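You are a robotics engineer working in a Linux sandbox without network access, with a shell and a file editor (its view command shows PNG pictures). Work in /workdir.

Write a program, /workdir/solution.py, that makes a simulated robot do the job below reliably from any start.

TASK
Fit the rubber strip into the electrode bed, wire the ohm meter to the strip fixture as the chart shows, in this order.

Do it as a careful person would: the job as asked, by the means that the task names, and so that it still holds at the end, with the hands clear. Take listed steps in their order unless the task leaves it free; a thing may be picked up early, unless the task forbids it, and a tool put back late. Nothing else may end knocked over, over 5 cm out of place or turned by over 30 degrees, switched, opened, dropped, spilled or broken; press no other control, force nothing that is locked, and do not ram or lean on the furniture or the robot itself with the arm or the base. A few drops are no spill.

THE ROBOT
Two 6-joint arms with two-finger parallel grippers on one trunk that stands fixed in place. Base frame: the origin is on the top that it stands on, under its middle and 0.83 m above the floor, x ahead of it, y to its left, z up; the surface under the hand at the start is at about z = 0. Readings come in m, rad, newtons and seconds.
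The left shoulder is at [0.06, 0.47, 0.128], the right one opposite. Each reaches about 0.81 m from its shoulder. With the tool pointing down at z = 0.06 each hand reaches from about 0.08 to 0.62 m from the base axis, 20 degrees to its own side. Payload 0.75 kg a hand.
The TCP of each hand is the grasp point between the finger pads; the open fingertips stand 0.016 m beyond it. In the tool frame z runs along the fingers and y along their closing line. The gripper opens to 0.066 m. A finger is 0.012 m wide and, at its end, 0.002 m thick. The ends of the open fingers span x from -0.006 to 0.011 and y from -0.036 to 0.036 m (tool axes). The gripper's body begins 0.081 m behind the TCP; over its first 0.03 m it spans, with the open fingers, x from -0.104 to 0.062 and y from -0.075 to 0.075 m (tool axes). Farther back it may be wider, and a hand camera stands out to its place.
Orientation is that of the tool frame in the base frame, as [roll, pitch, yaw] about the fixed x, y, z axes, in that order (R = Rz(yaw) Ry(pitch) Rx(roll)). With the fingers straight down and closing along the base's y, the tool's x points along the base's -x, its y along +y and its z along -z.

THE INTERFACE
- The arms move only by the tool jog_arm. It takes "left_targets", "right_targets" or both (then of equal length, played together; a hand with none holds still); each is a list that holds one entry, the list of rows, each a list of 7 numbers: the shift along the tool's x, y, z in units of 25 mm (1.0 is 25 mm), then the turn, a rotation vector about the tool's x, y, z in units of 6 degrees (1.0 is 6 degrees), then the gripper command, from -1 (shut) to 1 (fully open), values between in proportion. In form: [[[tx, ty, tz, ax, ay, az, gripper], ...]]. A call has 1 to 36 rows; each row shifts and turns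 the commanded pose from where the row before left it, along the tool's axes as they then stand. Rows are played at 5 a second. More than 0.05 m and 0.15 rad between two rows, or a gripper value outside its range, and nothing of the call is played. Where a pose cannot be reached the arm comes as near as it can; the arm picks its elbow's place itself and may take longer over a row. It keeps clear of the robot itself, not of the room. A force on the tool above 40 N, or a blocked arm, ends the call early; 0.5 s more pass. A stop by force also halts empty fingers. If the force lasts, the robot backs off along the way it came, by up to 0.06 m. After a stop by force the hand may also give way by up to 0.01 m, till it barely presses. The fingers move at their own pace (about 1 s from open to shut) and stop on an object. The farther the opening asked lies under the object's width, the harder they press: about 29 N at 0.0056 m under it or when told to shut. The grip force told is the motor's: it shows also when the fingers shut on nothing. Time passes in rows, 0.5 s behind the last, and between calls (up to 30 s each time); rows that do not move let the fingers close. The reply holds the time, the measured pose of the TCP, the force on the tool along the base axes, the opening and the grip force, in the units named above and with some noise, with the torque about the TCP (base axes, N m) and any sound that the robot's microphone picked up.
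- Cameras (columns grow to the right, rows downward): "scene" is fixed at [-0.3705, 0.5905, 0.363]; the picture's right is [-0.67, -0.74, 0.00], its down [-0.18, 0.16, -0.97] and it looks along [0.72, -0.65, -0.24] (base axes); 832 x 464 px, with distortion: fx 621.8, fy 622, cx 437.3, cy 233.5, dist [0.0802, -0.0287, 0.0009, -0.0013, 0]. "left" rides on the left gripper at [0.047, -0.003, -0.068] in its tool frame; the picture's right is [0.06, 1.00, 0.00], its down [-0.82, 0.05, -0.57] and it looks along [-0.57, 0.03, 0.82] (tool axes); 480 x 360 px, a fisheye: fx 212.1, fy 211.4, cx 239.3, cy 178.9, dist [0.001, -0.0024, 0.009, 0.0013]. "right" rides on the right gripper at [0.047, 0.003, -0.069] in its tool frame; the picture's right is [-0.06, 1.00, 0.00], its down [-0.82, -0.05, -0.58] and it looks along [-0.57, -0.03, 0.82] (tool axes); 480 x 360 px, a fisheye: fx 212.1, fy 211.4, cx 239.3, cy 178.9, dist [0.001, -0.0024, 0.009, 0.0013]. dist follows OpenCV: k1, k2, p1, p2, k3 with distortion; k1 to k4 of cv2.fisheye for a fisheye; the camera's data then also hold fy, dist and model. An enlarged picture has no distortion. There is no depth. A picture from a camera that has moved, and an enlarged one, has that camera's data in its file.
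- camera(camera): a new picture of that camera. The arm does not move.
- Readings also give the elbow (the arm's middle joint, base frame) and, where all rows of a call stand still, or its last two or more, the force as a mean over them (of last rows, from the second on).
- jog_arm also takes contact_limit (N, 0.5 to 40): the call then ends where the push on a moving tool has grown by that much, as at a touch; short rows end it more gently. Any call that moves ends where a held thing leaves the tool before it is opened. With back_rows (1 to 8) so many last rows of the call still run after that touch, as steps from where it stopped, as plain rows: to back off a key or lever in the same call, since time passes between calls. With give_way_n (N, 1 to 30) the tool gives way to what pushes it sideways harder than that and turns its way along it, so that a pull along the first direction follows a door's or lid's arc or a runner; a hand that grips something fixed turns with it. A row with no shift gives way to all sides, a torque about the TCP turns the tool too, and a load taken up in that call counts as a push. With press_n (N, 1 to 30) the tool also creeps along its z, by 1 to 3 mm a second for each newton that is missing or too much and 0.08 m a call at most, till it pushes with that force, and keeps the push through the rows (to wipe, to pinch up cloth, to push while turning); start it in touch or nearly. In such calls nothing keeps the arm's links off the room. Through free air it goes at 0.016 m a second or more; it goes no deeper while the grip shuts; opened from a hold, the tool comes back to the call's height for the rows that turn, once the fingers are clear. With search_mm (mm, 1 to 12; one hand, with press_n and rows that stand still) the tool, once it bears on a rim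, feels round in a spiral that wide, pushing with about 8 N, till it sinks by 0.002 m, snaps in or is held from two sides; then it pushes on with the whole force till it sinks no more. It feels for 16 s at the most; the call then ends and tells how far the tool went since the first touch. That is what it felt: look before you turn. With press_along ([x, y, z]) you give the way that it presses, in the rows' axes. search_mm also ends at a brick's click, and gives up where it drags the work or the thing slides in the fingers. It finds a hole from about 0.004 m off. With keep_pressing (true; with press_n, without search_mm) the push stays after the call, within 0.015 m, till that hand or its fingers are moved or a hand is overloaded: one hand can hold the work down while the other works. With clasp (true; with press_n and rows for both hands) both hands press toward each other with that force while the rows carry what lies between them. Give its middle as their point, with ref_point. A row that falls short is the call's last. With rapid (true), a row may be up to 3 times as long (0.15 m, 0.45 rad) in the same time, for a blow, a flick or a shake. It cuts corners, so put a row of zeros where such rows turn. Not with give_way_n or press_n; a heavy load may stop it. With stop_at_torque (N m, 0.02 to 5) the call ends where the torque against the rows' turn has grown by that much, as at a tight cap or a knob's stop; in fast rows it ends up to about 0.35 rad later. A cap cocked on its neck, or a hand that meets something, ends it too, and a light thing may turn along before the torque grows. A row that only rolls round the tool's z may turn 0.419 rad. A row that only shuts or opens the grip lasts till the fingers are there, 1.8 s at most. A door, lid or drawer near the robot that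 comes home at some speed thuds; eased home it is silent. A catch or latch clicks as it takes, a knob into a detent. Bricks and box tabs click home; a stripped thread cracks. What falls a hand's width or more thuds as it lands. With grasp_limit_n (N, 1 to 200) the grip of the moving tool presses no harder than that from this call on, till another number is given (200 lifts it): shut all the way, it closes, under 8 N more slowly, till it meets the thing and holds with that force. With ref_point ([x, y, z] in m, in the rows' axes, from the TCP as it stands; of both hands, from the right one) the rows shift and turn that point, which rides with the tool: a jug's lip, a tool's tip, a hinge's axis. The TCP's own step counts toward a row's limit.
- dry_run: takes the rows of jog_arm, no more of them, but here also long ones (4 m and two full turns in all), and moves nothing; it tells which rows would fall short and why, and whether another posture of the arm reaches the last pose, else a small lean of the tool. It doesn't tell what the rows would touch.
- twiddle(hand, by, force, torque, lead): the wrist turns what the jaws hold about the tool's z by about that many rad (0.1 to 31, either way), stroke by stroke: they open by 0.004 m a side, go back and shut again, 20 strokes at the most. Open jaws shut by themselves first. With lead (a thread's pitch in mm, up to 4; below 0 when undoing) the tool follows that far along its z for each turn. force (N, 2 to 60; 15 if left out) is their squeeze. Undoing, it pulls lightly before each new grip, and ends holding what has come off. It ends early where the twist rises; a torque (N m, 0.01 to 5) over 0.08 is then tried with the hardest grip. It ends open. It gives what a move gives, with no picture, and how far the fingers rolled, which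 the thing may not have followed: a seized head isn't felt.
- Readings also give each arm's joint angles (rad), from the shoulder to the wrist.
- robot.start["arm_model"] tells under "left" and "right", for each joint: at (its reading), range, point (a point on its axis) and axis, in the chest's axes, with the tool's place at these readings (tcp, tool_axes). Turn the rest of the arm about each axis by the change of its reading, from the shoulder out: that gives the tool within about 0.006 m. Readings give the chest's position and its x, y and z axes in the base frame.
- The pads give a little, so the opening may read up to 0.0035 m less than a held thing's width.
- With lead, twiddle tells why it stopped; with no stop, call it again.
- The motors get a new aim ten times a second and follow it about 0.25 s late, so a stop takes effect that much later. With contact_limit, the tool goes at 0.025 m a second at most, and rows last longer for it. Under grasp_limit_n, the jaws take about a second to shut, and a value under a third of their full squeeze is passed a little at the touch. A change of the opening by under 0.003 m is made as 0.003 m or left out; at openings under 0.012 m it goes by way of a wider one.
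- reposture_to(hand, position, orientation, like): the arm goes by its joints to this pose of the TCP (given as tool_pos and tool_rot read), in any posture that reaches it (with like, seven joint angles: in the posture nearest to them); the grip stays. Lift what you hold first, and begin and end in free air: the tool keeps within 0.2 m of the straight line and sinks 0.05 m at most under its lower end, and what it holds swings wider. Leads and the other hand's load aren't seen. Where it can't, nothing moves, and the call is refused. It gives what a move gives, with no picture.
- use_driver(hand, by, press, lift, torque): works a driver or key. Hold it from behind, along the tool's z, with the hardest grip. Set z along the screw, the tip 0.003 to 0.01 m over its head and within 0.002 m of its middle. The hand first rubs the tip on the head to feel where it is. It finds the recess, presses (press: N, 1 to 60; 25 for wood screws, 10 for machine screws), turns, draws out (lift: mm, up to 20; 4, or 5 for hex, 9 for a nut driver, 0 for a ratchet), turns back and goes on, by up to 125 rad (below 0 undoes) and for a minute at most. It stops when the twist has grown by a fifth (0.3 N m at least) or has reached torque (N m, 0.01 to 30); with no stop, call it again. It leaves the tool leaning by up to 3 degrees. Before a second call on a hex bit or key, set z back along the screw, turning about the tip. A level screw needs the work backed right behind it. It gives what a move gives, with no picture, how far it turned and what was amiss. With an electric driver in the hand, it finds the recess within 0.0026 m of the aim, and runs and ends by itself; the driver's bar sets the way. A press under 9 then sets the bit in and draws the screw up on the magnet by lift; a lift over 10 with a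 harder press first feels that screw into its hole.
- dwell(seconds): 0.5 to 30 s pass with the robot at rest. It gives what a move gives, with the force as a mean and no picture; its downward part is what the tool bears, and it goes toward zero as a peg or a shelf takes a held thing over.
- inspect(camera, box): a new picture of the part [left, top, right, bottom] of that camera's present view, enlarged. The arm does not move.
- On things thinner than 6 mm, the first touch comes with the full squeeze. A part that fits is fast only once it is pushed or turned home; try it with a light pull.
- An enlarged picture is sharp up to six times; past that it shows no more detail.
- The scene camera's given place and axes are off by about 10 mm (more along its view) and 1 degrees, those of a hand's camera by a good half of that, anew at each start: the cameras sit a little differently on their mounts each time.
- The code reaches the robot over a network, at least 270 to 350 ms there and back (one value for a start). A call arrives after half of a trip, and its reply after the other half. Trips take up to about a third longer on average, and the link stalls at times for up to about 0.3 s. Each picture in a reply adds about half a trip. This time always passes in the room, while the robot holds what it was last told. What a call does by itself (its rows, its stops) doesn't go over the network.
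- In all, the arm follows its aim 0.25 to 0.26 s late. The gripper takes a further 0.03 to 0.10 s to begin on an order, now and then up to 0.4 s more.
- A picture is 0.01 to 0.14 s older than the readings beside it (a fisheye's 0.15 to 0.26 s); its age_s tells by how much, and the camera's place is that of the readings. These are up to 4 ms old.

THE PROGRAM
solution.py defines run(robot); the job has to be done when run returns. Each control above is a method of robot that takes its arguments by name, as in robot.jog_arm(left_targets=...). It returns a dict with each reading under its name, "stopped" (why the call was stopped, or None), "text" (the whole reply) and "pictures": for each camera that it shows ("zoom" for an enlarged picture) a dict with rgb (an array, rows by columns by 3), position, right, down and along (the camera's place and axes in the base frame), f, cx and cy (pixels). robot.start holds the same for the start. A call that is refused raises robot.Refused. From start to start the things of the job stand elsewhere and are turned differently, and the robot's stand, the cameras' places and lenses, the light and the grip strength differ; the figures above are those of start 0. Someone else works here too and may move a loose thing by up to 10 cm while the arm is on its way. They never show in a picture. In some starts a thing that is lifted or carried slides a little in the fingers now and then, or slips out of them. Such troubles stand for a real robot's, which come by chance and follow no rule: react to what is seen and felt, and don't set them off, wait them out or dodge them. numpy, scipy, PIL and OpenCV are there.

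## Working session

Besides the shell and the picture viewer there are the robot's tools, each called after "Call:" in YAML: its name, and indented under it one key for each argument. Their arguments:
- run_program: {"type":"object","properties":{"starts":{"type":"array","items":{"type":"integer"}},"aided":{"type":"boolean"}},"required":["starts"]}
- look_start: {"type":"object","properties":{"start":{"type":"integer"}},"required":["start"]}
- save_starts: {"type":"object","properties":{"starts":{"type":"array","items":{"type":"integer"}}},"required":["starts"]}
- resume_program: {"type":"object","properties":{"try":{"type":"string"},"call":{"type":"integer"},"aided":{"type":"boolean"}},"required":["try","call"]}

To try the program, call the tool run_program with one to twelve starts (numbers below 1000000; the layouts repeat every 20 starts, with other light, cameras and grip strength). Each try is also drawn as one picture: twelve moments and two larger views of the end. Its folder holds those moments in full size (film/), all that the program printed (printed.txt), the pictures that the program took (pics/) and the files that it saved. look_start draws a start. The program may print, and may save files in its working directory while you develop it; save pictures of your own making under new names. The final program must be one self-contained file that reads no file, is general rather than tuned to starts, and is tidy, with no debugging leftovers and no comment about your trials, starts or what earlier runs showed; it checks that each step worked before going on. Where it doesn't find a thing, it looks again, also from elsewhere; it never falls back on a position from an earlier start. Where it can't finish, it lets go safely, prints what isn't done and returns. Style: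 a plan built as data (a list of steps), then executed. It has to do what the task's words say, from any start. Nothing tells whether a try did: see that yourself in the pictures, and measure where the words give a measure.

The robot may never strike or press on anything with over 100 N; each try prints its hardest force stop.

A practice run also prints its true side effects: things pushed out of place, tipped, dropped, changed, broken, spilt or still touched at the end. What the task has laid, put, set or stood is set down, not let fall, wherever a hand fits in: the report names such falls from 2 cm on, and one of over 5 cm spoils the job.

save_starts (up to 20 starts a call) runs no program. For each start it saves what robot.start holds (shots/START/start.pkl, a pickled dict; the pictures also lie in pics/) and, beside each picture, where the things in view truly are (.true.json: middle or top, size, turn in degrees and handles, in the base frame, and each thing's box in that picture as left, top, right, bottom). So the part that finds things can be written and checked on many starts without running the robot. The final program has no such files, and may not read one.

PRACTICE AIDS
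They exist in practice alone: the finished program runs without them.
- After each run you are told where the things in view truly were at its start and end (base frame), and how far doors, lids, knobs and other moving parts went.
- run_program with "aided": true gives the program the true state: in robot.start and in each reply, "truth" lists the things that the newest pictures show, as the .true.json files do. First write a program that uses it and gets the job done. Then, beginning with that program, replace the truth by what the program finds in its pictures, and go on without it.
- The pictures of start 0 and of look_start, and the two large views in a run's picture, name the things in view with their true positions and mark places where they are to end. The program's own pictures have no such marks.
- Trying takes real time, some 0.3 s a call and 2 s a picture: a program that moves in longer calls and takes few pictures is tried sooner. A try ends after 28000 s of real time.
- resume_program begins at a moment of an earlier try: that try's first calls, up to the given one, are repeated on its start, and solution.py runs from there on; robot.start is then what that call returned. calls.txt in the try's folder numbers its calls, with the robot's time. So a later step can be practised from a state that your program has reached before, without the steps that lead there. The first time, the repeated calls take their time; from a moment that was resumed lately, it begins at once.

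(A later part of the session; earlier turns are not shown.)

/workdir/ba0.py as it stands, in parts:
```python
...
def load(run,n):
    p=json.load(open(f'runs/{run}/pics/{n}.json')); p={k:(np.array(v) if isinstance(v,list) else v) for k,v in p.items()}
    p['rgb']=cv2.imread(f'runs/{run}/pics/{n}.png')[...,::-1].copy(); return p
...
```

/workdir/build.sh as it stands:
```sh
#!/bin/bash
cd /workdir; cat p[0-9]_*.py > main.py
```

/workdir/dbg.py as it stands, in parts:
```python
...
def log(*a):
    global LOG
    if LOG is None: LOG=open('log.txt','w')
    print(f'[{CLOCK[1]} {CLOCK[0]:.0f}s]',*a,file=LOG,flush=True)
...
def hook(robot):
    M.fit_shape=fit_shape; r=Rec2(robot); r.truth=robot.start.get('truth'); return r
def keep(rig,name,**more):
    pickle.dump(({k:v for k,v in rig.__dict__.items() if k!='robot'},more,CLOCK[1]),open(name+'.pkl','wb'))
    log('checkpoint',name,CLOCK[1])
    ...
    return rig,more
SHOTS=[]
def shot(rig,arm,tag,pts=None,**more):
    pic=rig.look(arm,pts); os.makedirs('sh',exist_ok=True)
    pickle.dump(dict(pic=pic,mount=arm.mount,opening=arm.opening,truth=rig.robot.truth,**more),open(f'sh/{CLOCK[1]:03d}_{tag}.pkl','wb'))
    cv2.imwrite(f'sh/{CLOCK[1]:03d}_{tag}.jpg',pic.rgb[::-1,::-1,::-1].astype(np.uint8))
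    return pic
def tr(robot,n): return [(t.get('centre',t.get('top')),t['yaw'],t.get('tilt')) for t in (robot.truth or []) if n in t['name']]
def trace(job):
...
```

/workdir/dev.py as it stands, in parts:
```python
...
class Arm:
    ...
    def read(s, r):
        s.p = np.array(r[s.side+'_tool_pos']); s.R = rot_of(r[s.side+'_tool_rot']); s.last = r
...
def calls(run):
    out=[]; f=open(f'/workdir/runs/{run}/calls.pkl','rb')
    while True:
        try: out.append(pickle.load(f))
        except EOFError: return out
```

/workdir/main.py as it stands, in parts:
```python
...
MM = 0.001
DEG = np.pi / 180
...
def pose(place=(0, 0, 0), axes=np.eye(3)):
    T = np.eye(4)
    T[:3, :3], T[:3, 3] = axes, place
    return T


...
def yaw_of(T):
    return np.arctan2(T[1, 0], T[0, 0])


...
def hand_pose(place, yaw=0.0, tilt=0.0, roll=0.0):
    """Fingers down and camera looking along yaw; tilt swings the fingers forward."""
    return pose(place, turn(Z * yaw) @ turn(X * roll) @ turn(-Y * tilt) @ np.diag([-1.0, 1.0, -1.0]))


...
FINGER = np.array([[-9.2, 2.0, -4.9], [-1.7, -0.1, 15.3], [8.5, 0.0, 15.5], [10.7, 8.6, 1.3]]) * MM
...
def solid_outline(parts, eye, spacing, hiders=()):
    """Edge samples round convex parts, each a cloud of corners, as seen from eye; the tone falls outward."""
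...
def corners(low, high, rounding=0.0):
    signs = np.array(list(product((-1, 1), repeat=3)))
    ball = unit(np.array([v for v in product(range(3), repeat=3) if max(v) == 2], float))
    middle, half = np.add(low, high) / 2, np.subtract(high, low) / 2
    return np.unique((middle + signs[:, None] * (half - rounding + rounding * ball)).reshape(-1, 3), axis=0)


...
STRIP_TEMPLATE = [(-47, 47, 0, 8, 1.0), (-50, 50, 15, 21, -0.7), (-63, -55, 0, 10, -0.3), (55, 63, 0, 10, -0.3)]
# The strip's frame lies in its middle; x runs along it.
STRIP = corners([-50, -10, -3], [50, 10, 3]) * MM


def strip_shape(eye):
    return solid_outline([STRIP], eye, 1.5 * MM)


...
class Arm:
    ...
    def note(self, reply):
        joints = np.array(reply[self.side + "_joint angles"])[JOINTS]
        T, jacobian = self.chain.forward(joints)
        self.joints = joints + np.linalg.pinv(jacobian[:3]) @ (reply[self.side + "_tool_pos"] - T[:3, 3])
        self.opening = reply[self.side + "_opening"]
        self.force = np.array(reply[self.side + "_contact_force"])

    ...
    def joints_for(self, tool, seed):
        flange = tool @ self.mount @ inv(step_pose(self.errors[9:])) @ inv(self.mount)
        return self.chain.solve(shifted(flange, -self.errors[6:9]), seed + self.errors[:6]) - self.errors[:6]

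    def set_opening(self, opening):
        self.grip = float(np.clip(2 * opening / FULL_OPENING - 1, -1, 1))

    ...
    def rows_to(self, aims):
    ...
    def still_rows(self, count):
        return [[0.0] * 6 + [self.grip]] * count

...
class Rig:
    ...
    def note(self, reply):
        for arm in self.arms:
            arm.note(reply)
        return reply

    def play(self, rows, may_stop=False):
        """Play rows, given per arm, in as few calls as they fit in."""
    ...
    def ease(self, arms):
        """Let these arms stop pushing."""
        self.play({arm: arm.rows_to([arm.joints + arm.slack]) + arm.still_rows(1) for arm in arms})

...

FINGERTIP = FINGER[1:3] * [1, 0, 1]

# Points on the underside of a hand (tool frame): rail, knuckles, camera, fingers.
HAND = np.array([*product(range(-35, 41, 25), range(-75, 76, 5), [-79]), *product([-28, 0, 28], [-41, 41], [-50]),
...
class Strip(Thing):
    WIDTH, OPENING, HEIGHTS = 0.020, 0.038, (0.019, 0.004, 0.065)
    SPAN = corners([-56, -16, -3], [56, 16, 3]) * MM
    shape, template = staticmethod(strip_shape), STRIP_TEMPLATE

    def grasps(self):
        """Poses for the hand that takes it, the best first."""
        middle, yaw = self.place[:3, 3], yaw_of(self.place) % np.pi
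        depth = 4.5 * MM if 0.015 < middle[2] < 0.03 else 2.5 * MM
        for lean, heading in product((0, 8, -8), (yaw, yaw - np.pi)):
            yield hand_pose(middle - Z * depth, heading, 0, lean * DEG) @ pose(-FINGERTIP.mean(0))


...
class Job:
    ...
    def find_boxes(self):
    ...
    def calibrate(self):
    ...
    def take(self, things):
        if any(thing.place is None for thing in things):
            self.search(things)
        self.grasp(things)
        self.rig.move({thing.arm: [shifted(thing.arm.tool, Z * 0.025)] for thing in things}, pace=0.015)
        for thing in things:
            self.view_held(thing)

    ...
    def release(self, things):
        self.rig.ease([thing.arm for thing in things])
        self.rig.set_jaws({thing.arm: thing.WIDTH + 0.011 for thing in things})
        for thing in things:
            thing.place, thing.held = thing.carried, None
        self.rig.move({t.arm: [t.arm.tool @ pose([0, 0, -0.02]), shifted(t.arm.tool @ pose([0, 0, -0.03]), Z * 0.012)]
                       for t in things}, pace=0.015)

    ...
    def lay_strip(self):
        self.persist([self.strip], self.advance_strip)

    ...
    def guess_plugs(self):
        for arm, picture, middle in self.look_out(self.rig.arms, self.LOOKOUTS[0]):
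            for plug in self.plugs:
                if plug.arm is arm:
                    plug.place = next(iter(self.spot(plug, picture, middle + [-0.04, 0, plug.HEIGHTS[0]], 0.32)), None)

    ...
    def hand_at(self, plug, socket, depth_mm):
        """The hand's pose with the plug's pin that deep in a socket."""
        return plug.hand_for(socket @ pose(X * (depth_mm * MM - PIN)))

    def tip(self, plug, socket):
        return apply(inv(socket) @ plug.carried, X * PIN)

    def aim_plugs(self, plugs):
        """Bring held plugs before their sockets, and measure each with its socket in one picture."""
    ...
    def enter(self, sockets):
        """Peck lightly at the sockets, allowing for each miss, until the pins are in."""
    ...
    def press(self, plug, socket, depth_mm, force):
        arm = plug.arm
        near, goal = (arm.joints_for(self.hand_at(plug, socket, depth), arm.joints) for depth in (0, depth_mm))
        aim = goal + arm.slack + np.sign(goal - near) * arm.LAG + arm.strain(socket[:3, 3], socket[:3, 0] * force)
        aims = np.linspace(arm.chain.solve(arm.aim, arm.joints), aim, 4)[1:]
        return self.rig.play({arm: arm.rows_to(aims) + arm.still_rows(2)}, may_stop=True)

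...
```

```bash
cd /workdir && grep -h "blocked" runs/*/log.txt | cut -c1-400 | grep -v "^.*press left\|press right" ; grep -B8 -h "! jog_arm.*blocked" runs/010*/log.txt | cut -c1-200; python - <<'E'
from dev import *
np.set_printoptions(precision=2,suppress=True,linewidth=220)
C=calls('011_start5')
for i in (215,216,217):
    n,k,r=C[i]; print(i,np.array(k['left_targets'][0])[:,:6]*[25,25,25,6,6,6]); print(r['clock'],r['left_joint angles'],r['left_tool_pos'],r['left_contact_force'],r['left_wrist_torque'])
print(C[217][2]['text'])
E
```

```text
[77 134s]   ! jog_arm stopped in row 4 (right hand): the arm was blocked; the commanded pose is now the measured one ['heard: snap', 'stops so far: 1', 'stopped in row 4 (right hand): the arm was blocked; the commanded pose is now the measured one']
[217 416s]   ! jog_arm stopped in row 5 (left hand): the arm was blocked; the commanded pose is now the measured one ['stopped in row 5 (left hand): the arm was blocked; the commanded pose is now the measured one']
[73 128s] yellow left 6 tip [11.87  0.11  0.3 ] F [-9.4  3.9  4. ] rot [-0.07 -0.1  -0.22]
[73 128s] yellow right 6 tip [ 6.28  0.27 -0.03] F [-6.  -1.6 -1.4] rot [-0.23  0.09  0.33]
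[74 130s] yellow left 9 tip [13.18 -0.09  0.6 ] F [-16.5   7.    4.4] rot [-0.28  0.18  0.06]
[74 130s] yellow right 9 tip [10.86  0.29  0.13] F [-8.4  0.5 -3.1] rot [-0.08  0.09  0.65]
[75 131s]   ! jog_arm None ['heard: snap']
[75 131s] yellow left 12 tip [17.69 -0.15  0.83] F [-14.8   4.1   1.2] rot [-0.17  0.15 -0.3 ]
[75 131s] yellow right 12 tip [13.4   0.75 -0.19] F [-14.6  -6.8  -0.6] rot [-0.15  0.06  0.32]
[76 133s] yellow right 15 tip [14.31  0.88 -0.02] F [-17.2  -7.5  -1.2] rot [-0.1   0.13  0.2 ]
[77 134s]   ! jog_arm stopped in row 4 (right hand): the arm was blocked; the commanded pose is now the measured one ['heard: snap', 'stops so far: 1', 'stopped in row 4 (right hand): the arm was bloc
215 [[-3.02  1.77  0.84 -0.12 -0.11 -0.27]
 [-3.01  1.78  0.85 -0.12 -0.11 -0.27]
 [-3.01  1.78  0.85 -0.12 -0.11 -0.27]
 [ 0.    0.    0.    0.    0.    0.  ]
 [ 0.    0.    0.    0.    0.    0.  ]]
412.0 [1.164, 0.67, 0.0, 1.211, -0.36, 1.15, 1.244] [0.3338, -0.0044, 0.0471] [-17.3, 7.3, 0.8] [0.02, 0.06, 0.0]
216 [[-3.01  1.79  0.86 -0.12 -0.11 -0.27]
 [-3.    1.8   0.86 -0.12 -0.11 -0.27]
 [-3.    1.8   0.87 -0.12 -0.11 -0.27]
 [ 0.    0.    0.    0.    0.    0.  ]
 [ 0.    0.    0.    0.    0.    0.  ]]
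414.0 [1.164, 0.67, 0.0, 1.211, -0.358, 1.148, 1.25] [0.3345, -0.0046, 0.0468] [-16.8, -0.3, 3.2] [0.07, 0.27, 0.14]
217 [[-3.59  2.17  1.04 -0.15 -0.13 -0.32]
 [-3.58  2.17  1.05 -0.15 -0.13 -0.32]
 [-3.58  2.18  1.06 -0.15 -0.13 -0.32]
 [ 0.    0.    0.    0.    0.    0.  ]
 [ 0.    0.    0.    0.    0.    0.  ]]
415.7 [1.162, 0.668, 0.0, 1.213, -0.358, 1.147, 1.243] [0.3351, -0.004, 0.0471] [-0.3, 1.2, 0.8] [0.08, -0.02, 0.04]
clock: 415.7
left_tool_pos: [0.3351, -0.004, 0.0471]
left_tool_rot: [3.115, 0.353, 3.089]
left_contact_force: [-0.3, 1.2, 0.8]
left_mean force: [-19.53, -0.78, 1.37]
left_wrist_torque: [0.08, -0.02, 0.04]
left_opening: 0.0109
left_grasp_force: 29.2
left_joint angles: [1.162, 0.668, 0.0, 1.213, -0.358, 1.147, 1.243]
left_elbow: [0.1528, 0.2561, 0.3259]
right_tool_pos: [0.3163, -0.1907, 0.0424]
right_tool_rot: [3.105, 0.302, 3.068]
right_contact_force: [1.6, 0.9, -0.1]
right_mean force: [-4.37, -4.95, 2.6]
right_wrist_torque: [0.14, -0.08, -0.02]
right_opening: 0.0109
right_grasp_force: 29.2
right_joint angles: [0.953, 0.141, 0.0, 2.087, -0.351, 0.75, 1.257]
right_elbow: [0.1192, -0.387, 0.417]
left joints allow a turn about the tool's z of: [4.189, -1.745]
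chest position: [-0.0001, 0.0, 0.128]
chest axes: [[1.0, 0.0001, 0.0], [-0.0001, 1.0, 0.0], [0.0, 0.0, 1.0]]
stops so far: 1
stopped in row 5 (left hand): the arm was blocked; the commanded pose is now the measured one
```

```bash
cd /workdir && python - <<'E'
import re
s=open('dbg.py').read()
a=s.index('def keep('); b=s.index('SHOTS=[]')
s=s[:a]+'''def keep(job,name,**more):
    rig=job.rig; saved=dict(rig.__dict__)
    rig.__dict__={k:v for k,v in saved.items() if k!='robot' and not callable(v)}
    pickle.dump(({k:v for k,v in job.__dict__.items() if not callable(v)},more,CLOCK[1]),open(name+'.pkl','wb'))
    rig.__dict__=saved
    log('checkpoint',name,CLOCK[1]); print('checkpoint',name,CLOCK[1])
def restore(robot,path):
    d,more,n=pickle.load(open(path,'rb')); job=M.Job.__new__(M.Job); job.__dict__.update(d); job.rig.robot=robot; CLOCK[1]=n
    return job,more
'''+s[b:]
open('dbg.py','w').write(s)

s=open('p4_things.py').read()
s=s.replace('''STRIP = corners([-50, -10, -3], [50, 10, 3]) * MM


def strip_shape(eye):
    return solid_outline([STRIP], eye, 1.5 * MM)
''','''STRIP = corners([-50, -10, -3], [50, 10, 3]) * MM


def strip_shape(eye, width):
    return solid_outline([STRIP * [1, width / np.ptp(STRIP[:, 1]), 1]], eye, 1.5 * MM)
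''')
open('p4_things.py','w').write(s)
s=open('p6_job.py').read()
s=s.replace('''    shape, template = staticmethod(strip_shape), STRIP_TEMPLATE

    def grasps(self):
        """Poses for the hand that takes it, the best first."""
        middle, yaw = self.place[:3, 3], yaw_of(self.place) % np.pi
        depth = 4.5 * MM if 0.015 < middle[2] < 0.03 else 2.5 * MM
        for lean, heading in product((0, 8, -8), (yaw, yaw - np.pi)):
            yield hand_pose(middle - Z * depth, heading, 0, lean * DEG) @ pose(-FINGERTIP.mean(0))
''','''    template = STRIP_TEMPLATE

    def shape(self, eye):
        """The rubber is narrower in a grip."""
        return strip_shape(eye, self.WIDTH if self.held is None else self.arm.opening + PADS_GIVE)

    def grasps(self):
        """Poses for the hand that takes it, the best first."""
        middle, yaw = self.place[:3, 3], yaw_of(self.place) % np.pi
        depth = 4.5 * MM if 0.015 < middle[2] < 0.03 else 2.5 * MM
        for lean, heading in product((0, 8, -8), (yaw, yaw - np.pi)):
            yield hand_pose(middle - Z * depth, heading, 15 * DEG, lean * DEG) @ pose(-FINGERTIP.mean(0))
''')
s=s.replace("FINGERTIP = FINGER[1:3] * [1, 0, 1]\n","FINGERTIP = FINGER[1:3] * [1, 0, 1]\nPADS_GIVE = 1.1 * MM  # the opening reads this much under a held thing's width\n")
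open('p6_job.py','w').write(s)
E
./build.sh; cat > solution.py <<'E'
import sys; sys.path.insert(0,'/workdir')
from dbg import *
from main import *
def run(robot):
    robot=hook(robot); job=Job(robot); trace(job); rig=job.rig; L,R=rig.arms
    job.find_boxes(); job.calibrate()
    try: job.lay_strip(); shot(rig,R,'laid'); log(tr(robot,'strip'),tr(robot,'bed'))
    except Trouble as t: log(t); return
    job.guess_plugs()
    plugs=job.leads['red']; job.take(plugs); sockets=job.aim_plugs(plugs); job.enter(sockets)
    for p,s in sockets.items(): job.press(p,s,11,5)
    keep(job,'in',sockets=sockets)
E
```

```text
(no output)
```

Call:
run_program:
  starts: [19,2,14]
  aided: true

```text
start 19: the program ran to its end; ended at 138 s after 75 calls; force stops 0; side effects: fw red lead a is still touched; fw red lead b is still touched; picture: runs/012_start19/film.png
truly, at the start (base frame, m): rubber strip middle [0.357, -0.181, 0.019], turned -105.0 degrees; electrode bed top [0.337, 0.04, 0.067], turned -90.0 degrees; blue lead middle [0.109, 0.077, 0.011]; blue plug middle [0.126, 0.315, 0.014], turned -4.0 degrees; blue plug middle [0.092, -0.162, 0.014], turned -4.0 degrees; red lead middle [0.141, 0.074, 0.011]; red plug middle [0.158, 0.313, 0.014], turned -4.0 degrees; red plug middle [0.124, -0.164, 0.014], turned -4.0 degrees; green lead middle [0.173, 0.072, 0.011]; green plug middle [0.19, 0.31, 0.014], turned -4.0 degrees; green plug middle [0.156, -0.166, 0.014], turned -4.0 degrees; black lead middle [0.205, 0.07, 0.011]; black plug middle [0.222, 0.308, 0.014], turned -4.0 degrees; black plug middle [0.188, -0.169, 0.014], turned -4.0 degrees; yellow lead middle [0.237, 0.067, 0.011]; yellow plug middle [0.254, 0.306, 0.014], turned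 -4.0 degrees
truly, at the end (base frame, m): blue lead middle [0.108, 0.077, 0.011]; blue plug middle [0.128, 0.315, 0.014], turned -5.0 degrees; blue plug middle [0.093, -0.162, 0.014], turned -4.0 degrees; red lead middle [0.162, 0.212, 0.02]; red plug middle [0.284, 0.324, 0.031], turned -90.0 degrees; red plug middle [0.279, 0.104, 0.031], turned 90.0 degrees; green lead middle [0.174, 0.072, 0.011]; green plug middle [0.192, 0.31, 0.014], turned -4.0 degrees; green plug middle [0.156, -0.167, 0.014], turned -4.0 degrees; black lead middle [0.206, 0.069, 0.011]; black plug middle [0.224, 0.308, 0.014], turned -4.0 degrees; black plug middle [0.188, -0.169, 0.014], turned -4.0 degrees; yellow lead middle [0.238, 0.067, 0.011]; yellow plug middle [0.256, 0.305, 0.014], turned -4.0 degrees; yellow plug middle [0.22, -0.172, 0.014], turned -4.0 degrees; ohm meter middle [0.362, 0.26, 0.048], turned -90.0 degrees
Starting over: the strip stands on the rim of the bed
checkpoint in 75

start 2: the program ran to its end; ended at 265 s after 141 calls; force stops 0; side effects: fw red lead a is still touched; fw red lead b is still touched; picture: runs/012_start2/film.png
truly, at the start (base frame, m): rubber strip middle [0.401, -0.288, 0.019], turned -85.0 degrees; electrode bed top [0.387, -0.11, 0.067], turned -90.0 degrees; blue lead middle [0.145, 0.021, 0.011]; blue plug middle [0.11, 0.257, 0.014], turned 8.0 degrees; blue plug middle [0.18, -0.215, 0.014], turned 8.0 degrees; red lead middle [0.177, 0.026, 0.011]; red plug middle [0.141, 0.262, 0.014], turned 8.0 degrees; red plug middle [0.212, -0.211, 0.014], turned 8.0 degrees; green lead middle [0.208, 0.03, 0.011]; green plug middle [0.173, 0.267, 0.014], turned 8.0 degrees; green plug middle [0.243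, -0.206, 0.014], turned 8.0 degrees; black lead middle [0.24, 0.035, 0.011]; black plug middle [0.205, 0.271, 0.014], turned 8.0 degrees; black plug middle [0.275, -0.201, 0.014], turned 8.0 degrees; yellow lead middle [0.271, 0.04, 0.011]; yellow plug middle [0.236, 0.276, 0.014], turned 8.0 degrees
truly, at the end (base frame, m): rubber strip middle [0.387, -0.109, 0.07], turned -90.0 degrees; electrode bed top [0.387, -0.11, 0.067], turned -90.0 degrees; blue lead middle [0.123, 0.022, 0.01]; blue plug middle [0.111, 0.259, 0.014], turned -2.0 degrees; blue plug middle [0.178, -0.208, 0.014], turned 21.0 degrees; red lead middle [0.216, 0.062, 0.018]; red plug middle [0.335, 0.174, 0.031], turned -90.0 degrees; red plug middle [0.335, -0.046, 0.032], turned 91.0 degrees; green lead middle [0.208, 0.03, 0.011]; green plug middle [0.173, 0.267, 0.014], turned 8.0 degrees; green plug middle [0.243, -0.206, 0.014], turned 8.0 degrees; black lead middle [0.24, 0.035, 0.011]; black plug middle [0.205, 0.271, 0.014], turned 8.0 degrees; black plug middle [0.275, -0.201, 0.014], turned 8.0 degrees; yellow lead middle [0.271, 0.04, 0.011]; yellow plug middle [0.236, 0.276, 0.014], turned 8.0 degrees
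Starting over: the strip stands on the rim of the bed
Starting over: the strip stands on the rim of the bed
Starting over: the strip stands on the rim of the bed
Starting over: the strip stands on the rim of the bed
Starting over: the strip stands on the rim of the bed
Starting over: the strip stands on the rim of the bed
checkpoint in 141

start 14: the program ran to its end; ended at 210 s after 115 calls; force stops 0; side effects: fw red lead a is still touched; fw red lead b is still touched; picture: runs/012_start14/film.png
truly, at the start (base frame, m): rubber strip middle [0.359, -0.191, 0.019], turned -98.0 degrees; electrode bed top [0.337, -0.01, 0.067], turned -90.0 degrees; blue lead middle [0.116, -0.005, 0.011]; blue plug middle [0.109, 0.234, 0.014], turned 2.0 degrees; blue plug middle [0.123, -0.244, 0.014], turned 2.0 degrees; red lead middle [0.148, -0.004, 0.011]; red plug middle [0.141, 0.235, 0.014], turned 2.0 degrees; red plug middle [0.155, -0.243, 0.014], turned 2.0 degrees; green lead middle [0.18, -0.003, 0.011]; green plug middle [0.173, 0.236, 0.014], turned 2.0 degrees; green plug middle [0.187, -0.242, 0.014], turned 2.0 degrees; black lead middle [0.212, -0.002, 0.011]; black plug middle [0.205, 0.237, 0.014], turned 2.0 degrees; black plug middle [0.219, -0.241, 0.014], turned 2.0 degrees; yellow lead middle [0.244, -0.001, 0.011]; yellow plug middle [0.237, 0.238, 0.014], turned 2.0 degrees
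truly, at the end (base frame, m): rubber strip middle [0.337, -0.01, 0.07], turned -90.0 degrees; electrode bed top [0.337, -0.01, 0.067], turned -90.0 degrees; blue lead middle [0.114, -0.005, 0.011]; blue plug middle [0.109, 0.234, 0.014], turned 2.0 degrees; blue plug middle [0.123, -0.244, 0.014], turned 2.0 degrees; red lead middle [0.165, 0.163, 0.021]; red plug middle [0.284, 0.274, 0.031], turned -90.0 degrees; red plug middle [0.285, 0.054, 0.032], turned 89.0 degrees; green lead middle [0.18, -0.003, 0.011]; green plug middle [0.173, 0.236, 0.014], turned 2.0 degrees; green plug middle [0.187, -0.242, 0.014], turned 2.0 degrees; black lead middle [0.212, -0.002, 0.011]; black plug middle [0.205, 0.237, 0.014], turned 2.0 degrees; black plug middle [0.219, -0.241, 0.014], turned 2.0 degrees; yellow lead middle [0.244, -0.001, 0.011]; yellow plug middle [0.237, 0.238, 0.014], turned 2.0 degrees
Starting over: the strip stands on the rim of the bed
Starting over: the strip stands on the rim of the bed
Starting over: the strip stands on the rim of the bed
Starting over: the strip stands on the rim of the bed
checkpoint in 115
```

```bash
cd /workdir && sed -n '22,75p' runs/012_start2/log.txt | cut -c1-150; python - <<'E'
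from dev import *
for run in ('012_start2','012_start14','012_start19'):
  C=calls(run); print(run)
  for i,(n,k,r) in enumerate(C):
    if n=='dwell':
        s=[t for t in r['truth'] if 'strip' in t['name']]; b=[t for t in r['truth'] if 'bed' in t['name']]
        if s: print(i,n,s[0]['centre'],s[0]['yaw'],s[0].get('tilt'),s[0].get('foot_top_z'),b and b[0]['top'],r.get('right_opening'))
E
cat > solution.py <<'E'
import sys; sys.path.insert(0,'/workdir')
from dbg import *
from main import *
def run(robot):
    robot=hook(robot); job,m=restore(robot,'/workdir/runs/012_start19/in.pkl'); trace(job); rig=job.rig; L,R=rig.arms
    p=job.leads['red'][1]; s=m['sockets'][p]
    job.press(p,s,14,8)
    for f in (14,18,22):
        d=R.aim[:3,:3].T@s[:3,0]
        r=rig.note(robot.jog_arm(right_targets=[R.still_rows(15)],press_n=f,press_along=[float(v) for v in d]))
        print(f,job.tip(p,s)*1000,R.force,r.get('right_mean force'),r['clock'],r.get('heard'),r['text'].split('chest axes')[1][50:])
        if r.get('heard'): break
E
```

```text
[17 24s]   fit 20 box_shape share 0.94 n 390 d [-0.82  0.05 -0.09] [ 0.08 -0.09  0.17] sd [0.16 0.08 0.14] [0.12 0.16 0.11]
[19 28s]   fit 21 box_shape share 0.90 n 242 d [-20.56  -3.83  -0.23] [ 0.09  0.23 -0.39] sd [0.28 0.39 0.17] [0.07 0.13 0.12]
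[20 28s]   fit 22 box_shape share 0.98 n 202 d [-0.48  3.5  -1.72] [0.14 0.22 0.24] sd [0.26 0.44 0.21] [0.08 0.13 0.11]
[22 32s] > grasp strip
[24 38s]   fit 23 Strip share 0.78 n 120 d [ 9.1  -2.76 -1.38] [-1.71  0.12 -1.66] sd [0.88 0.1  0.36] [2.8  0.76 0.08]
[26 43s]   run_up right [-3.24 -0.47 -2.32] F [0.8 0.  2.6]
[27 46s]   run_up right [-1.92 -0.96 -2.52] F [-1.3  0.3  1.8]
[28 48s]   run_up right [ 0.81 -0.44  1.45] F [ 0.9 -0.8  2.7]
[31 52s]   fit 24 Strip share 0.93 n 101 d [ 6.95 -0.86  0.08] [1.65 0.49 0.14] sd [0.07 0.07 0.21] [1.47 0.25 0.08]
[31 52s] > aim_strip
[33 56s]   fit 25 Strip share 0.83 n 91 d [-0.02  0.04 -0.13] [ 0.34  0.1  -0.01] sd [0.06 0.08 0.31] [2.01 0.48 0.08]
[35 60s]   run_up right [ 1.89 -1.52  1.61] F [0.3 0.  1.6]
[36 60s]   fit 26 box_shape share 0.92 n 67 d [ 0.39  0.29 -0.9 ] [-0.03 -0.54 -0.44] sd [0.49 0.46 0.59] [0.3  0.34 0.19]
[36 60s] > lower_strip
[37 63s]   run_up right [-0.09  0.5   1.  ] F [0.6 0.4 2.1]
[38 64s] PRINT Starting over: the strip stands on the rim of the bed
[39 66s] > aim_strip
[41 68s]   fit 27 Strip share 0.83 n 90 d [-0.04  0.01  0.26] [-0.61 -1.19  0.07] sd [0.07 0.08 0.31] [2.2  0.53 0.09]
[43 73s]   run_up right [0.74 0.04 1.96] F [0.9 0.6 1.9]
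[44 73s]   fit 28 box_shape share 0.69 n 59 d [ 0.84 -0.34  0.97] [ 0.06 -0.35  0.27] sd [0.4  0.4  0.31] [0.27 0.34 0.24]
[44 73s] > lower_strip
[45 76s]   run_up right [ 0.19 -0.64 -2.1 ] F [-0.6 -0.3  1.5]
[46 78s]   run_up right [ 0.39 -0.72 -1.19] F [ 0.2 -0.3  1.6]
[47 81s]   run_up right [-0.29  1.7   1.79] F [0.6 0.4 1.8]
[48 84s]   run_up right [-0.01 -0.91 -0.59] F [ 0.4 -0.6  1.9]
[49 86s]   run_up right [ 0.99 -0.31 -0.02] F [ 1.  -0.1  1.9]
[50 89s]   run_up right [-0.71  0.77 -1.  ] F [-0.8  0.1  2.6]
[51 92s]   run_up right [ 0.08  0.7  -0.  ] F [0.6 0.7 1.5]
[52 94s]   run_up right [ 0.21 -0.81  0.9 ] F [0.7 1.3 3.1]
[53 97s]   run_up right [-0.6  -0.43 -0.5 ] F [0.9 1.4 2.6]
[54 99s]   run_up right [ 1.4  -0.49  0.51] F [0.3 1.  1.8]
[55 101s] PRINT Starting over: the strip stands on the rim of the bed
[56 103s] > aim_strip
[58 104s]   fit 29 Strip share 0.86 n 93 d [ 0.   -0.08 -0.14] [-0.89  0.83 -0.37] sd [0.06 0.08 0.3 ] [2.14 0.49 0.08]
[60 109s]   run_up right [ 1.59 -0.69  1.85] F [ 0.7 -0.2  1.6]
[61 109s]   fit 30 box_shape share 0.92 n 72 d [-0.24  0.27 -0.29] [ 0.03 -0.42 -0.24] sd [0.42 0.43 0.47] [0.29 0.3  0.18]
[61 109s] > lower_strip
[62 112s]   run_up right [ 0.09 -1.01  0.12] F [-0.2 -0.1  1.9]
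[63 115s]   run_up right [-0.22  0.59  0.11] F [0.6 1.2 3.3]
[64 117s]   run_up right [ 0.68 -1.31 -0.28] F [0.4 1.1 3. ]
[65 120s]   run_up right [-0.73  0.49 -1.18] F [-0.6 -1.2  0.9]
[66 122s]   run_up right [-0.51  0.4   0.72] F [0.3 0.5 2.3]
[67 124s] PRINT Starting over: the strip stands on the rim of the bed
[68 126s] > aim_strip
[70 128s]   fit 31 Strip share 0.85 n 93 d [-0.01  0.02  0.19] [ 0.44 -0.94  0.1 ] sd [0.06 0.08 0.3 ] [2.22 0.49 0.08]
[72 132s]   run_up right [-0.62  1.71  2.09] F [1.2 0.8 2.8]
[73 132s]   fit 32 box_shape share 0.72 n 67 d [ 0.23 -0.39  0.51] [ 0.13 -0.27  0.21] sd [0.36 0.37 0.28] [0.24 0.31 0.21]
[73 132s] > lower_strip
[74 135s]   run_up right [ 0.1  -0.89 -1.84] F [0.6 0.8 2.1]
[75 138s]   run_up right [ 1.82 -1.16 -0.44] F [2.  0.8 7.4]
[76 140s]   run_up right [-0.67 -0.49 -0.24] F [ 0.9 -0.7  3.2]
[77 143s]   run_up right [-0.29 -0.08 -0.34] F [ 0.7 -0.6  2.4]
[79 146s] PRINT Starting over: the strip stands on the rim of the bed
[80 148s] > aim_strip
012_start2
39 dwell [0.387, -0.108, 0.075] -89.0 2 [0.07, 0.08] [0.387, -0.11, 0.067] 0.0178
56 dwell [0.39, -0.109, 0.077] -91.0 1 [0.074, 0.081] [0.387, -0.11, 0.067] 0.0178
68 dwell [0.387, -0.108, 0.075] -90.0 2 [0.07, 0.08] [0.387, -0.11, 0.067] 0.0178
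80 dwell [0.387, -0.109, 0.071] -90.0 1 [0.067, 0.074] [0.387, -0.11, 0.067] 0.0178
97 dwell [0.388, -0.109, 0.071] -90.0 1 [0.067, 0.075] [0.387, -0.11, 0.067] 0.0178
107 dwell [0.388, -0.108, 0.076] -90.0 1 [0.072, 0.08] [0.387, -0.11, 0.067] 0.0178
012_start14
41 dwell [0.338, -0.009, 0.07] -90.0 1 [0.067, 0.073] [0.337, -0.01, 0.067] 0.0182
58 dwell [0.34, -0.01, 0.077] -90.0 1 [0.074, 0.08] [0.337, -0.01, 0.067] 0.0182
70 dwell [0.338, -0.009, 0.071] -90.0 1 [0.067, 0.075] [0.337, -0.01, 0.067] 0.0182
81 dwell [0.338, -0.009, 0.071] -90.0 1 [0.067, 0.074] [0.337, -0.01, 0.067] 0.0182
012_start19
39 dwell [0.337, 0.041, 0.07] -90.0 1 [0.067, 0.074] [0.337, 0.04, 0.067] 0.018
```

Call:
resume_program:
  try: "012_start19"
  call: 75
  aided: true

```text
start 19: the program ran to its end; ended at 146 s after 3 calls; force stops 0; side effects: fw red lead a is still touched; fw red lead b is still touched; picture: runs/013_start19/film.png
truly, at the start (base frame, m): rubber strip middle [0.357, -0.181, 0.019], turned -105.0 degrees; electrode bed top [0.337, 0.04, 0.067], turned -90.0 degrees; blue lead middle [0.109, 0.077, 0.011]; blue plug middle [0.126, 0.315, 0.014], turned -4.0 degrees; blue plug middle [0.092, -0.162, 0.014], turned -4.0 degrees; red lead middle [0.141, 0.074, 0.011]; red plug middle [0.158, 0.313, 0.014], turned -4.0 degrees; red plug middle [0.124, -0.164, 0.014], turned -4.0 degrees; green lead middle [0.173, 0.072, 0.011]; green plug middle [0.19, 0.31, 0.014], turned -4.0 degrees; green plug middle [0.156, -0.166, 0.014], turned -4.0 degrees; black lead middle [0.205, 0.07, 0.011]; black plug middle [0.222, 0.308, 0.014], turned -4.0 degrees; black plug middle [0.188, -0.169, 0.014], turned -4.0 degrees; yellow lead middle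 [0.237, 0.067, 0.011]; yellow plug middle [0.254, 0.306, 0.014], turned -4.0 degrees
truly, at the end (base frame, m): rubber strip middle [0.339, 0.041, 0.07], turned -91.0 degrees; electrode bed top [0.338, 0.041, 0.067], turned -91.0 degrees; blue lead middle [0.108, 0.077, 0.011]; blue plug middle [0.128, 0.315, 0.014], turned -5.0 degrees; blue plug middle [0.093, -0.162, 0.014], turned -4.0 degrees; red lead middle [0.169, 0.212, 0.02]; red plug middle [0.284, 0.324, 0.031], turned -90.0 degrees; red plug middle [0.293, 0.106, 0.032], turned 90.0 degrees; green lead middle [0.174, 0.072, 0.011]; green plug middle [0.192, 0.31, 0.014], turned -4.0 degrees; green plug middle [0.156, -0.167, 0.014], turned -4.0 degrees; black lead middle [0.206, 0.069, 0.011]; black plug middle [0.224, 0.308, 0.014], turned -4.0 degrees; black plug middle [0.188, -0.169, 0.014], turned -4.0 degrees; yellow lead middle [0.238, 0.067, 0.011]; yellow plug middle [0.256, 0.305, 0.014], turned -4.0 degrees
14 [15.24  1.53 -0.67] [-14.2  -7.1   4.2] [-14.69, -12.81, 1.96] 144.0 None 0]]
18 [20.12  2.48 -0.5 ] [-11.6  -2.9  -1. ] [-14.69, -9.74, 3.1] 145.8 snap 0]]
heard: snap
```

```bash
cd /workdir && cat > solution.py <<'E'
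import sys; sys.path.insert(0,'/workdir')
from dbg import *
from main import *
def run(robot):
    robot=hook(robot); job,m=restore(robot,'/workdir/runs/012_start19/in.pkl'); trace(job); rig=job.rig; L,R=rig.arms
    def show(tag,r,p,s): print(tag,job.tip(p,s)*1000,p.arm.force,r.get(p.arm.side+'_mean force'),r['clock'],r.get('heard'),r['stopped'],'L',job.tip(*list(m['sockets'].items())[0])[0]*1000,L.force,r['text'].split('chest axes')[1][56:])
    for p,pre in zip(job.leads['red'][::-1],(11,5)):
        s=m['sockets'][p]; A=p.arm
        show('pre',job.press(p,s,14,pre),p,s)
        for f in (20,):
            d=A.aim[:3,:3].T@s[:3,0]
            r=rig.note(robot.jog_arm(**{A.side+'_targets':[A.still_rows(25)]},press_n=f,press_along=[float(v) for v in d]))
            show(f,r,p,s)
        show('dwell',rig.note(robot.dwell(seconds=1.5)),p,s)
        show('still',rig.play({A:A.still_rows(3)}),p,s)
        print(robot.dry_run(**{A.side+'_targets':[A.still_rows(1)]})['text'][:400])
    for p in job.leads['red']:
        p.arm.set_opening(.023)
        show('open',rig.play({p.arm:p.arm.still_rows(5)},may_stop=True),p,m['sockets'][p])
E
```

```text
(no output)
```

Call:
resume_program:
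  try: "012_start19"
  call: 75
  aided: true

```text
start 19: the program ran to its end; ended at 163 s after 12 calls; force stops 1, the hardest at 40 N; side effects: none; picture: runs/014_start19/film.png
truly, at the start (base frame, m): rubber strip middle [0.357, -0.181, 0.019], turned -105.0 degrees; electrode bed top [0.337, 0.04, 0.067], turned -90.0 degrees; blue lead middle [0.109, 0.077, 0.011]; blue plug middle [0.126, 0.315, 0.014], turned -4.0 degrees; blue plug middle [0.092, -0.162, 0.014], turned -4.0 degrees; red lead middle [0.141, 0.074, 0.011]; red plug middle [0.158, 0.313, 0.014], turned -4.0 degrees; red plug middle [0.124, -0.164, 0.014], turned -4.0 degrees; green lead middle [0.173, 0.072, 0.011]; green plug middle [0.19, 0.31, 0.014], turned -4.0 degrees; green plug middle [0.156, -0.166, 0.014], turned -4.0 degrees; black lead middle [0.205, 0.07, 0.011]; black plug middle [0.222, 0.308, 0.014], turned -4.0 degrees; black plug middle [0.188, -0.169, 0.014], turned -4.0 degrees; yellow lead middle [0.237, 0.067, 0.011]; yellow plug middle [0.254, 0.306, 0.014], turned -4.0 degrees
truly, at the end (base frame, m): rubber strip middle [0.34, 0.042, 0.07], turned -91.0 degrees; blue lead middle [0.108, 0.077, 0.011]; blue plug middle [0.128, 0.315, 0.014], turned -5.0 degrees; blue plug middle [0.093, -0.162, 0.014], turned -4.0 degrees; red lead middle [0.17, 0.212, 0.02]; red plug middle [0.285, 0.324, 0.032], turned -90.0 degrees; red plug middle [0.294, 0.106, 0.032], turned 89.0 degrees; green lead middle [0.174, 0.072, 0.011]; green plug middle [0.192, 0.31, 0.014], turned -4.0 degrees; green plug middle [0.156, -0.167, 0.014], turned -4.0 degrees; black lead middle [0.206, 0.069, 0.011]; black plug middle [0.224, 0.308, 0.014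], turned -4.0 degrees; black plug middle [0.188, -0.169, 0.014], turned -4.0 degrees; yellow lead middle [0.238, 0.067, 0.011]; yellow plug middle [0.256, 0.305, 0.014], turned -4.0 degrees; yellow plug middle [0.22, -0.172, 0.014], turned -4.0 degrees
pre [12.38  0.48 -0.68] [-9.4  5.4  1.4] [-9.67, 4.73, 1.28] 140.1 None None L 10.33423567217133 [-9.5  3.3  0. ] 
20 [20.29  2.49 -0.5 ] [-15.7  -0.8   5.4] [-15.86, -7.96, 1.64] 142.4 snap None L 10.42795791174914 [-9.   2.7 -1.2] ard: snap
dwell [20.27  2.49 -0.57] [-16.   -1.2   6.1] [-16.11, -0.99, 6.25] 144.8 None None L 10.42795791174914 [-8.8  3.1  0. ] 
still [20.27  2.6  -0.56] [-16.2  -0.5   6.2] [-16.17, -0.95, 6.09] 146.2 None None L 10.42795791174914 [-9.5  3.2  0.9] 
every row is in reach
pre [10.74  0.78 -0.73] [-18.1   5.2   7.5] [-17.94, 5.49, 8.23] 148.5 None None L 10.741125101544856 [-18.1   5.2   7.5] 0001, 1.0]]
20 [11.44  0.38 -1.66] [-25.4   8.8  12.2] [-23.63, 7.23, 12.79] 154.4 None None L 11.43532919001089 [-25.4   8.8  12.2] 0002, 1.0]]
dwell [11.43  0.45 -1.71] [-26.1   8.9  11.9] [-25.63, 8.47, 12.57] 156.8 None None L 11.4270768820528 [-26.1   8.9  11.9] 0002, 1.0]]
still [11.42  0.47 -1.73] [-25.5   8.5  11.9] [-25.61, 8.35, 12.48] 158.3 None None L 11.418823885334568 [-25.5   8.5  11.9] 0002, 1.0]]
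every row is in reach
open [11.62  0.91 -1.54] [-1.7  1.3 -1.2] [-0.59, 0.94, -0.68] 161.5 None None L 11.62252585552583 [-1.7  1.3 -1.2] 
open [31.1   0.99  0.94] [-0.7 -3.9  0.4] [-14.52, 0.6, 5.94] 162.6 None stopped in row 1 (right hand): the force on the tool passed its limit at 40 N (the readings are from after the stop); the commanded pose is now the measured one L 11.726406008612498 [-1.   1.1 -1.1] ops so far: 1, the hardest at 40 N
stopped in row 1 (right hand): the force on the tool passed its limit at 40 N (the readings are from after the stop); the commanded pose is now the measured one
```

```bash
cd /workdir && tail -8 runs/012_start19/log.txt | cut -c1-200; python - <<'E'
from dev import *
np.set_printoptions(precision=3,suppress=True,linewidth=220)
for run,a in (('012_start19',-3),('014_start19',0)):
  C=calls(run)
  for n,k,r in C[a:]:
    print(n,{kk:(np.array(v[0]).sum(0)[:6]*[25,25,25,6,6,6] if 'targets' in kk else v) for kk,v in k.items()})
    if 'left_tool_pos' in r: print('     L',r['left_tool_pos'],r['left_joint angles'],r['left_contact_force'],r['left_wrist_torque'],' R',r['right_tool_pos'],r['right_contact_force'])
E
```

```text
[71 128s]   fit 35 plug_shape share 1.00 n 56 d [-0.2  -0.07 -0.01] [-0.14  0.   -0.32] sd [0.36 0.08 0.18] [0.77 0.72 0.16]
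[71 128s]   fit 36 socket_shape share 1.00 n 65 d [ 0.49 -1.13 -0.05] [ 0.02  0.01 -0.04] sd [0.6  0.15 0.38] [0.27 0.27 0.37]
[71 128s] > enter red plug for FORCE + red plug for A
[72 132s]   run_up left [-5.34 -0.42 -1.64] F [-15.2   6.4   8.4] right [-1.33  0.26 -0.23] F [ -2.9 -11.2  -0.9]
[73 135s]   run_up left [-1.17  0.3  -1.56] F [-5.8  3.2 -1. ]
[74 136s]   press left 5 tip [10.23  0.84 -0.73] F [-8.6  2.1 -0.9] lead 8 None None
[75 138s]   press right 5 tip [ 6.22  0.3  -0.72] F [-4.7  7.1  5.2] lead 34 None None
[75 138s] checkpoint in 75
jog_arm {'left_targets': array([-0.394,  0.419, -1.218,  0.001,  0.006, -0.002])}
     L [0.274, 0.3291, 0.0428] [0.785, -0.246, 0.0, 2.56, -0.449, 0.639, 1.093] [-5.8, 3.2, -1.0] [0.18, 0.12, 0.09]  R [0.2698, 0.1018, 0.0445] [-3.1, -11.1, -0.6]
jog_arm {'left_targets': array([-9.621,  0.703,  2.757,  0.044, -0.519, -0.38 ])}
     L [0.2803, 0.3289, 0.0426] [0.763, -0.23, 0.0, 2.546, -0.443, 0.628, 1.077] [-8.6, 2.1, -0.9] [0.05, 0.27, 0.07]  R [0.2698, 0.1019, 0.0445] [-2.3, -8.6, 0.3]
jog_arm {'right_targets': array([-31.393, -10.469,   9.392,   0.866,  -0.754,   2.276])}
     L [0.2803, 0.3288, 0.0426] [0.763, -0.23, 0.0, 2.546, -0.443, 0.628, 1.08] [-9.0, 2.9, -0.7] [-0.06, 0.17, 0.07]  R [0.2723, 0.1015, 0.0441] [-4.7, 7.1, 5.2]
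start {}
     L [0.2803, 0.3289, 0.0427] [0.763, -0.23, 0.0, 2.546, -0.443, 0.628, 1.08] [-8.9, 3.3, -0.7] [-0.06, 0.2, 0.07]  R [0.2723, 0.1018, 0.044] [-4.1, 7.8, 6.4]
jog_arm {'right_targets': array([-33.502, -12.849,  10.295,   1.098,  -0.895,   2.757])}
     L [0.2804, 0.3289, 0.0427] [0.763, -0.23, 0.0, 2.546, -0.443, 0.628, 1.08] [-9.5, 3.3, 0.0] [-0.06, 0.14, 0.08]  R [0.2785, 0.1016, 0.0443] [-9.4, 5.4, 1.4]
jog_arm {'right_targets': array([0., 0., 0., 0., 0., 0.]), 'press_n': 20, 'press_along': [-0.9352075655788795, 0.05508665300659976, 0.34978889339793723]}
     L [0.2805, 0.3288, 0.0427] [0.764, -0.229, 0.0, 2.546, -0.445, 0.628, 1.082] [-9.0, 2.7, -1.2] [-0.03, 0.22, 0.09]  R [0.2865, 0.104, 0.0448] [-15.7, -0.8, 5.4]
dwell {'seconds': 1.5}
     L [0.2805, 0.3288, 0.0427] [0.764, -0.229, 0.0, 2.546, -0.445, 0.628, 1.082] [-8.8, 3.1, 0.0] [-0.06, 0.1, 0.07]  R [0.2865, 0.104, 0.0448] [-16.0, -1.2, 6.1]
jog_arm {'right_targets': array([0., 0., 0., 0., 0., 0.])}
     L [0.2805, 0.3288, 0.0427] [0.764, -0.229, 0.0, 2.546, -0.445, 0.628, 1.082] [-9.5, 3.2, 0.9] [-0.06, 0.1, 0.07]  R [0.2865, 0.1041, 0.0448] [-16.2, -0.5, 6.2]
dry_run {'right_targets': array([0., 0., 0., 0., 0., 0.])}
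jog_arm {'left_targets': array([-2.813,  0.043,  1.058,  0.011,  0.009, -0.   ])}
     L [0.2808, 0.3288, 0.0426] [0.763, -0.229, 0.0, 2.545, -0.443, 0.628, 1.077] [-18.1, 5.2, 7.5] [0.13, -0.03, 0.11]  R [0.2865, 0.104, 0.0447] [-16.1, 1.2, 8.3]
jog_arm {'left_targets': array([0., 0., 0., 0., 0., 0.]), 'press_n': 20, 'press_along': [-0.9341864297458703, 0.007054855769786563, 0.35671549376040007]}
     L [0.2815, 0.3284, 0.0419] [0.759, -0.222, 0.0, 2.539, -0.435, 0.63, 1.066] [-25.4, 8.8, 12.2] [-0.05, -0.06, 0.06]  R [0.2866, 0.1041, 0.0446] [-16.8, 1.4, 7.9]
dwell {'seconds': 1.5}
     L [0.2815, 0.3284, 0.0419] [0.759, -0.222, 0.0, 2.539, -0.433, 0.632, 1.066] [-26.1, 8.9, 11.9] [-0.04, -0.01, 0.04]  R [0.2866, 0.1041, 0.0446] [-15.5, 0.7, 6.8]
jog_arm {'left_targets': array([0., 0., 0., 0., 0., 0.])}
     L [0.2815, 0.3284, 0.0419] [0.759, -0.22, 0.0, 2.538, -0.433, 0.632, 1.066] [-25.5, 8.5, 11.9] [-0.03, 0.0, 0.03]  R [0.2866, 0.1041, 0.0446] [-15.2, 0.6, 7.0]
dry_run {'left_targets': array([0., 0., 0., 0., 0., 0.])}
jog_arm {'left_targets': array([0., 0., 0., 0., 0., 0.])}
     L [0.2817, 0.3288, 0.0421] [0.757, -0.222, 0.0, 2.538, -0.433, 0.634, 1.065] [-1.7, 1.3, -1.2] [-0.11, -0.12, -0.1]  R [0.2866, 0.1041, 0.0446] [-16.7, -0.8, 5.9]
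jog_arm {'right_targets': array([0., 0., 0., 0., 0., 0.])}
     L [0.2818, 0.3287, 0.0421] [0.757, -0.222, 0.0, 2.538, -0.433, 0.634, 1.065] [-1.0, 1.1, -1.1] [-0.1, -0.08, -0.1]  R [0.2972, 0.1023, 0.046] [-0.7, -3.9, 0.4]
```

View /workdir/runs/014_start19/film.png

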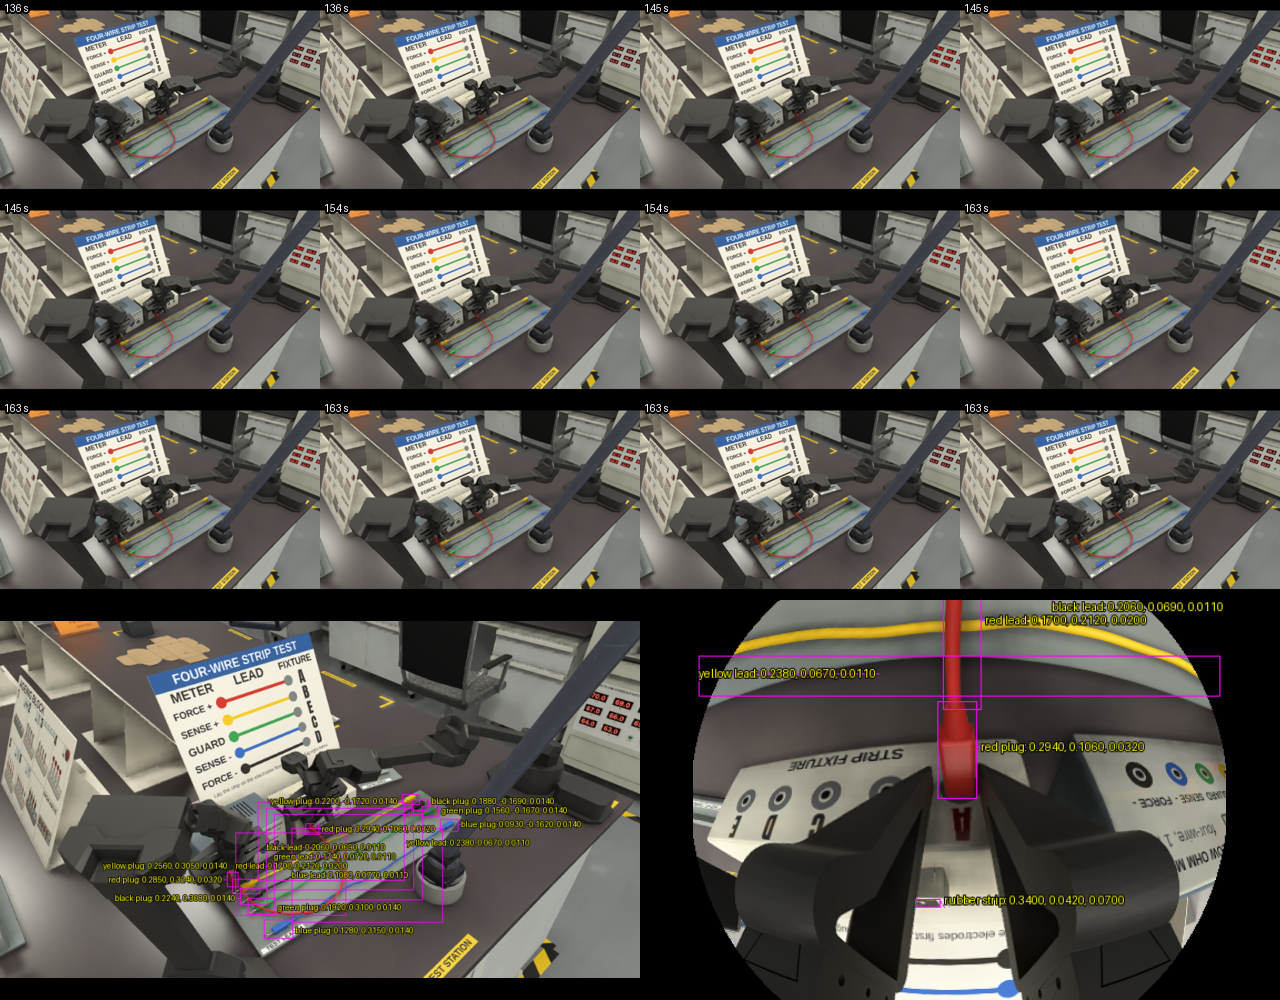

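```bash
cd /workdir
cat > solution.py <<'E'
import sys; sys.path.insert(0,'/workdir')
from dbg import *
from main import *
def run(robot):
    robot=hook(robot); job,m=restore(robot,'/workdir/runs/012_start19/in.pkl'); trace(job); rig=job.rig; L,R=rig.arms
    def show(tag,r,p,s): print(tag,job.tip(p,s)*1000,p.arm.force,r['clock'],r.get('heard'),r['stopped'] and r['stopped'][:50])
    for p in job.leads['red'][::-1]:
        s=m['sockets'][p]; A=p.arm; print(A.side,'slack',A.slack*1000)
        for f in (6,10,14,16,18,20,22,25,28):
            depth=job.tip(p,s)[0]*1000
            base=A.joints_for(job.hand_at(p,s,depth+.5),A.joints)+A.slack
            strain=A.strain(s[:3,3],s[:3,0])
            r=rig.play({A:A.rows_to([base+strain*x for x in (f*.6,f,f,min(6,f))])},may_stop=True)
            show(f,r,p,s)
        rig.ease([A]); show('eased',rig.note(robot.dwell(seconds=.5)),p,s)
    job.release(job.leads['red'])
E
```

```text
(no output)
```

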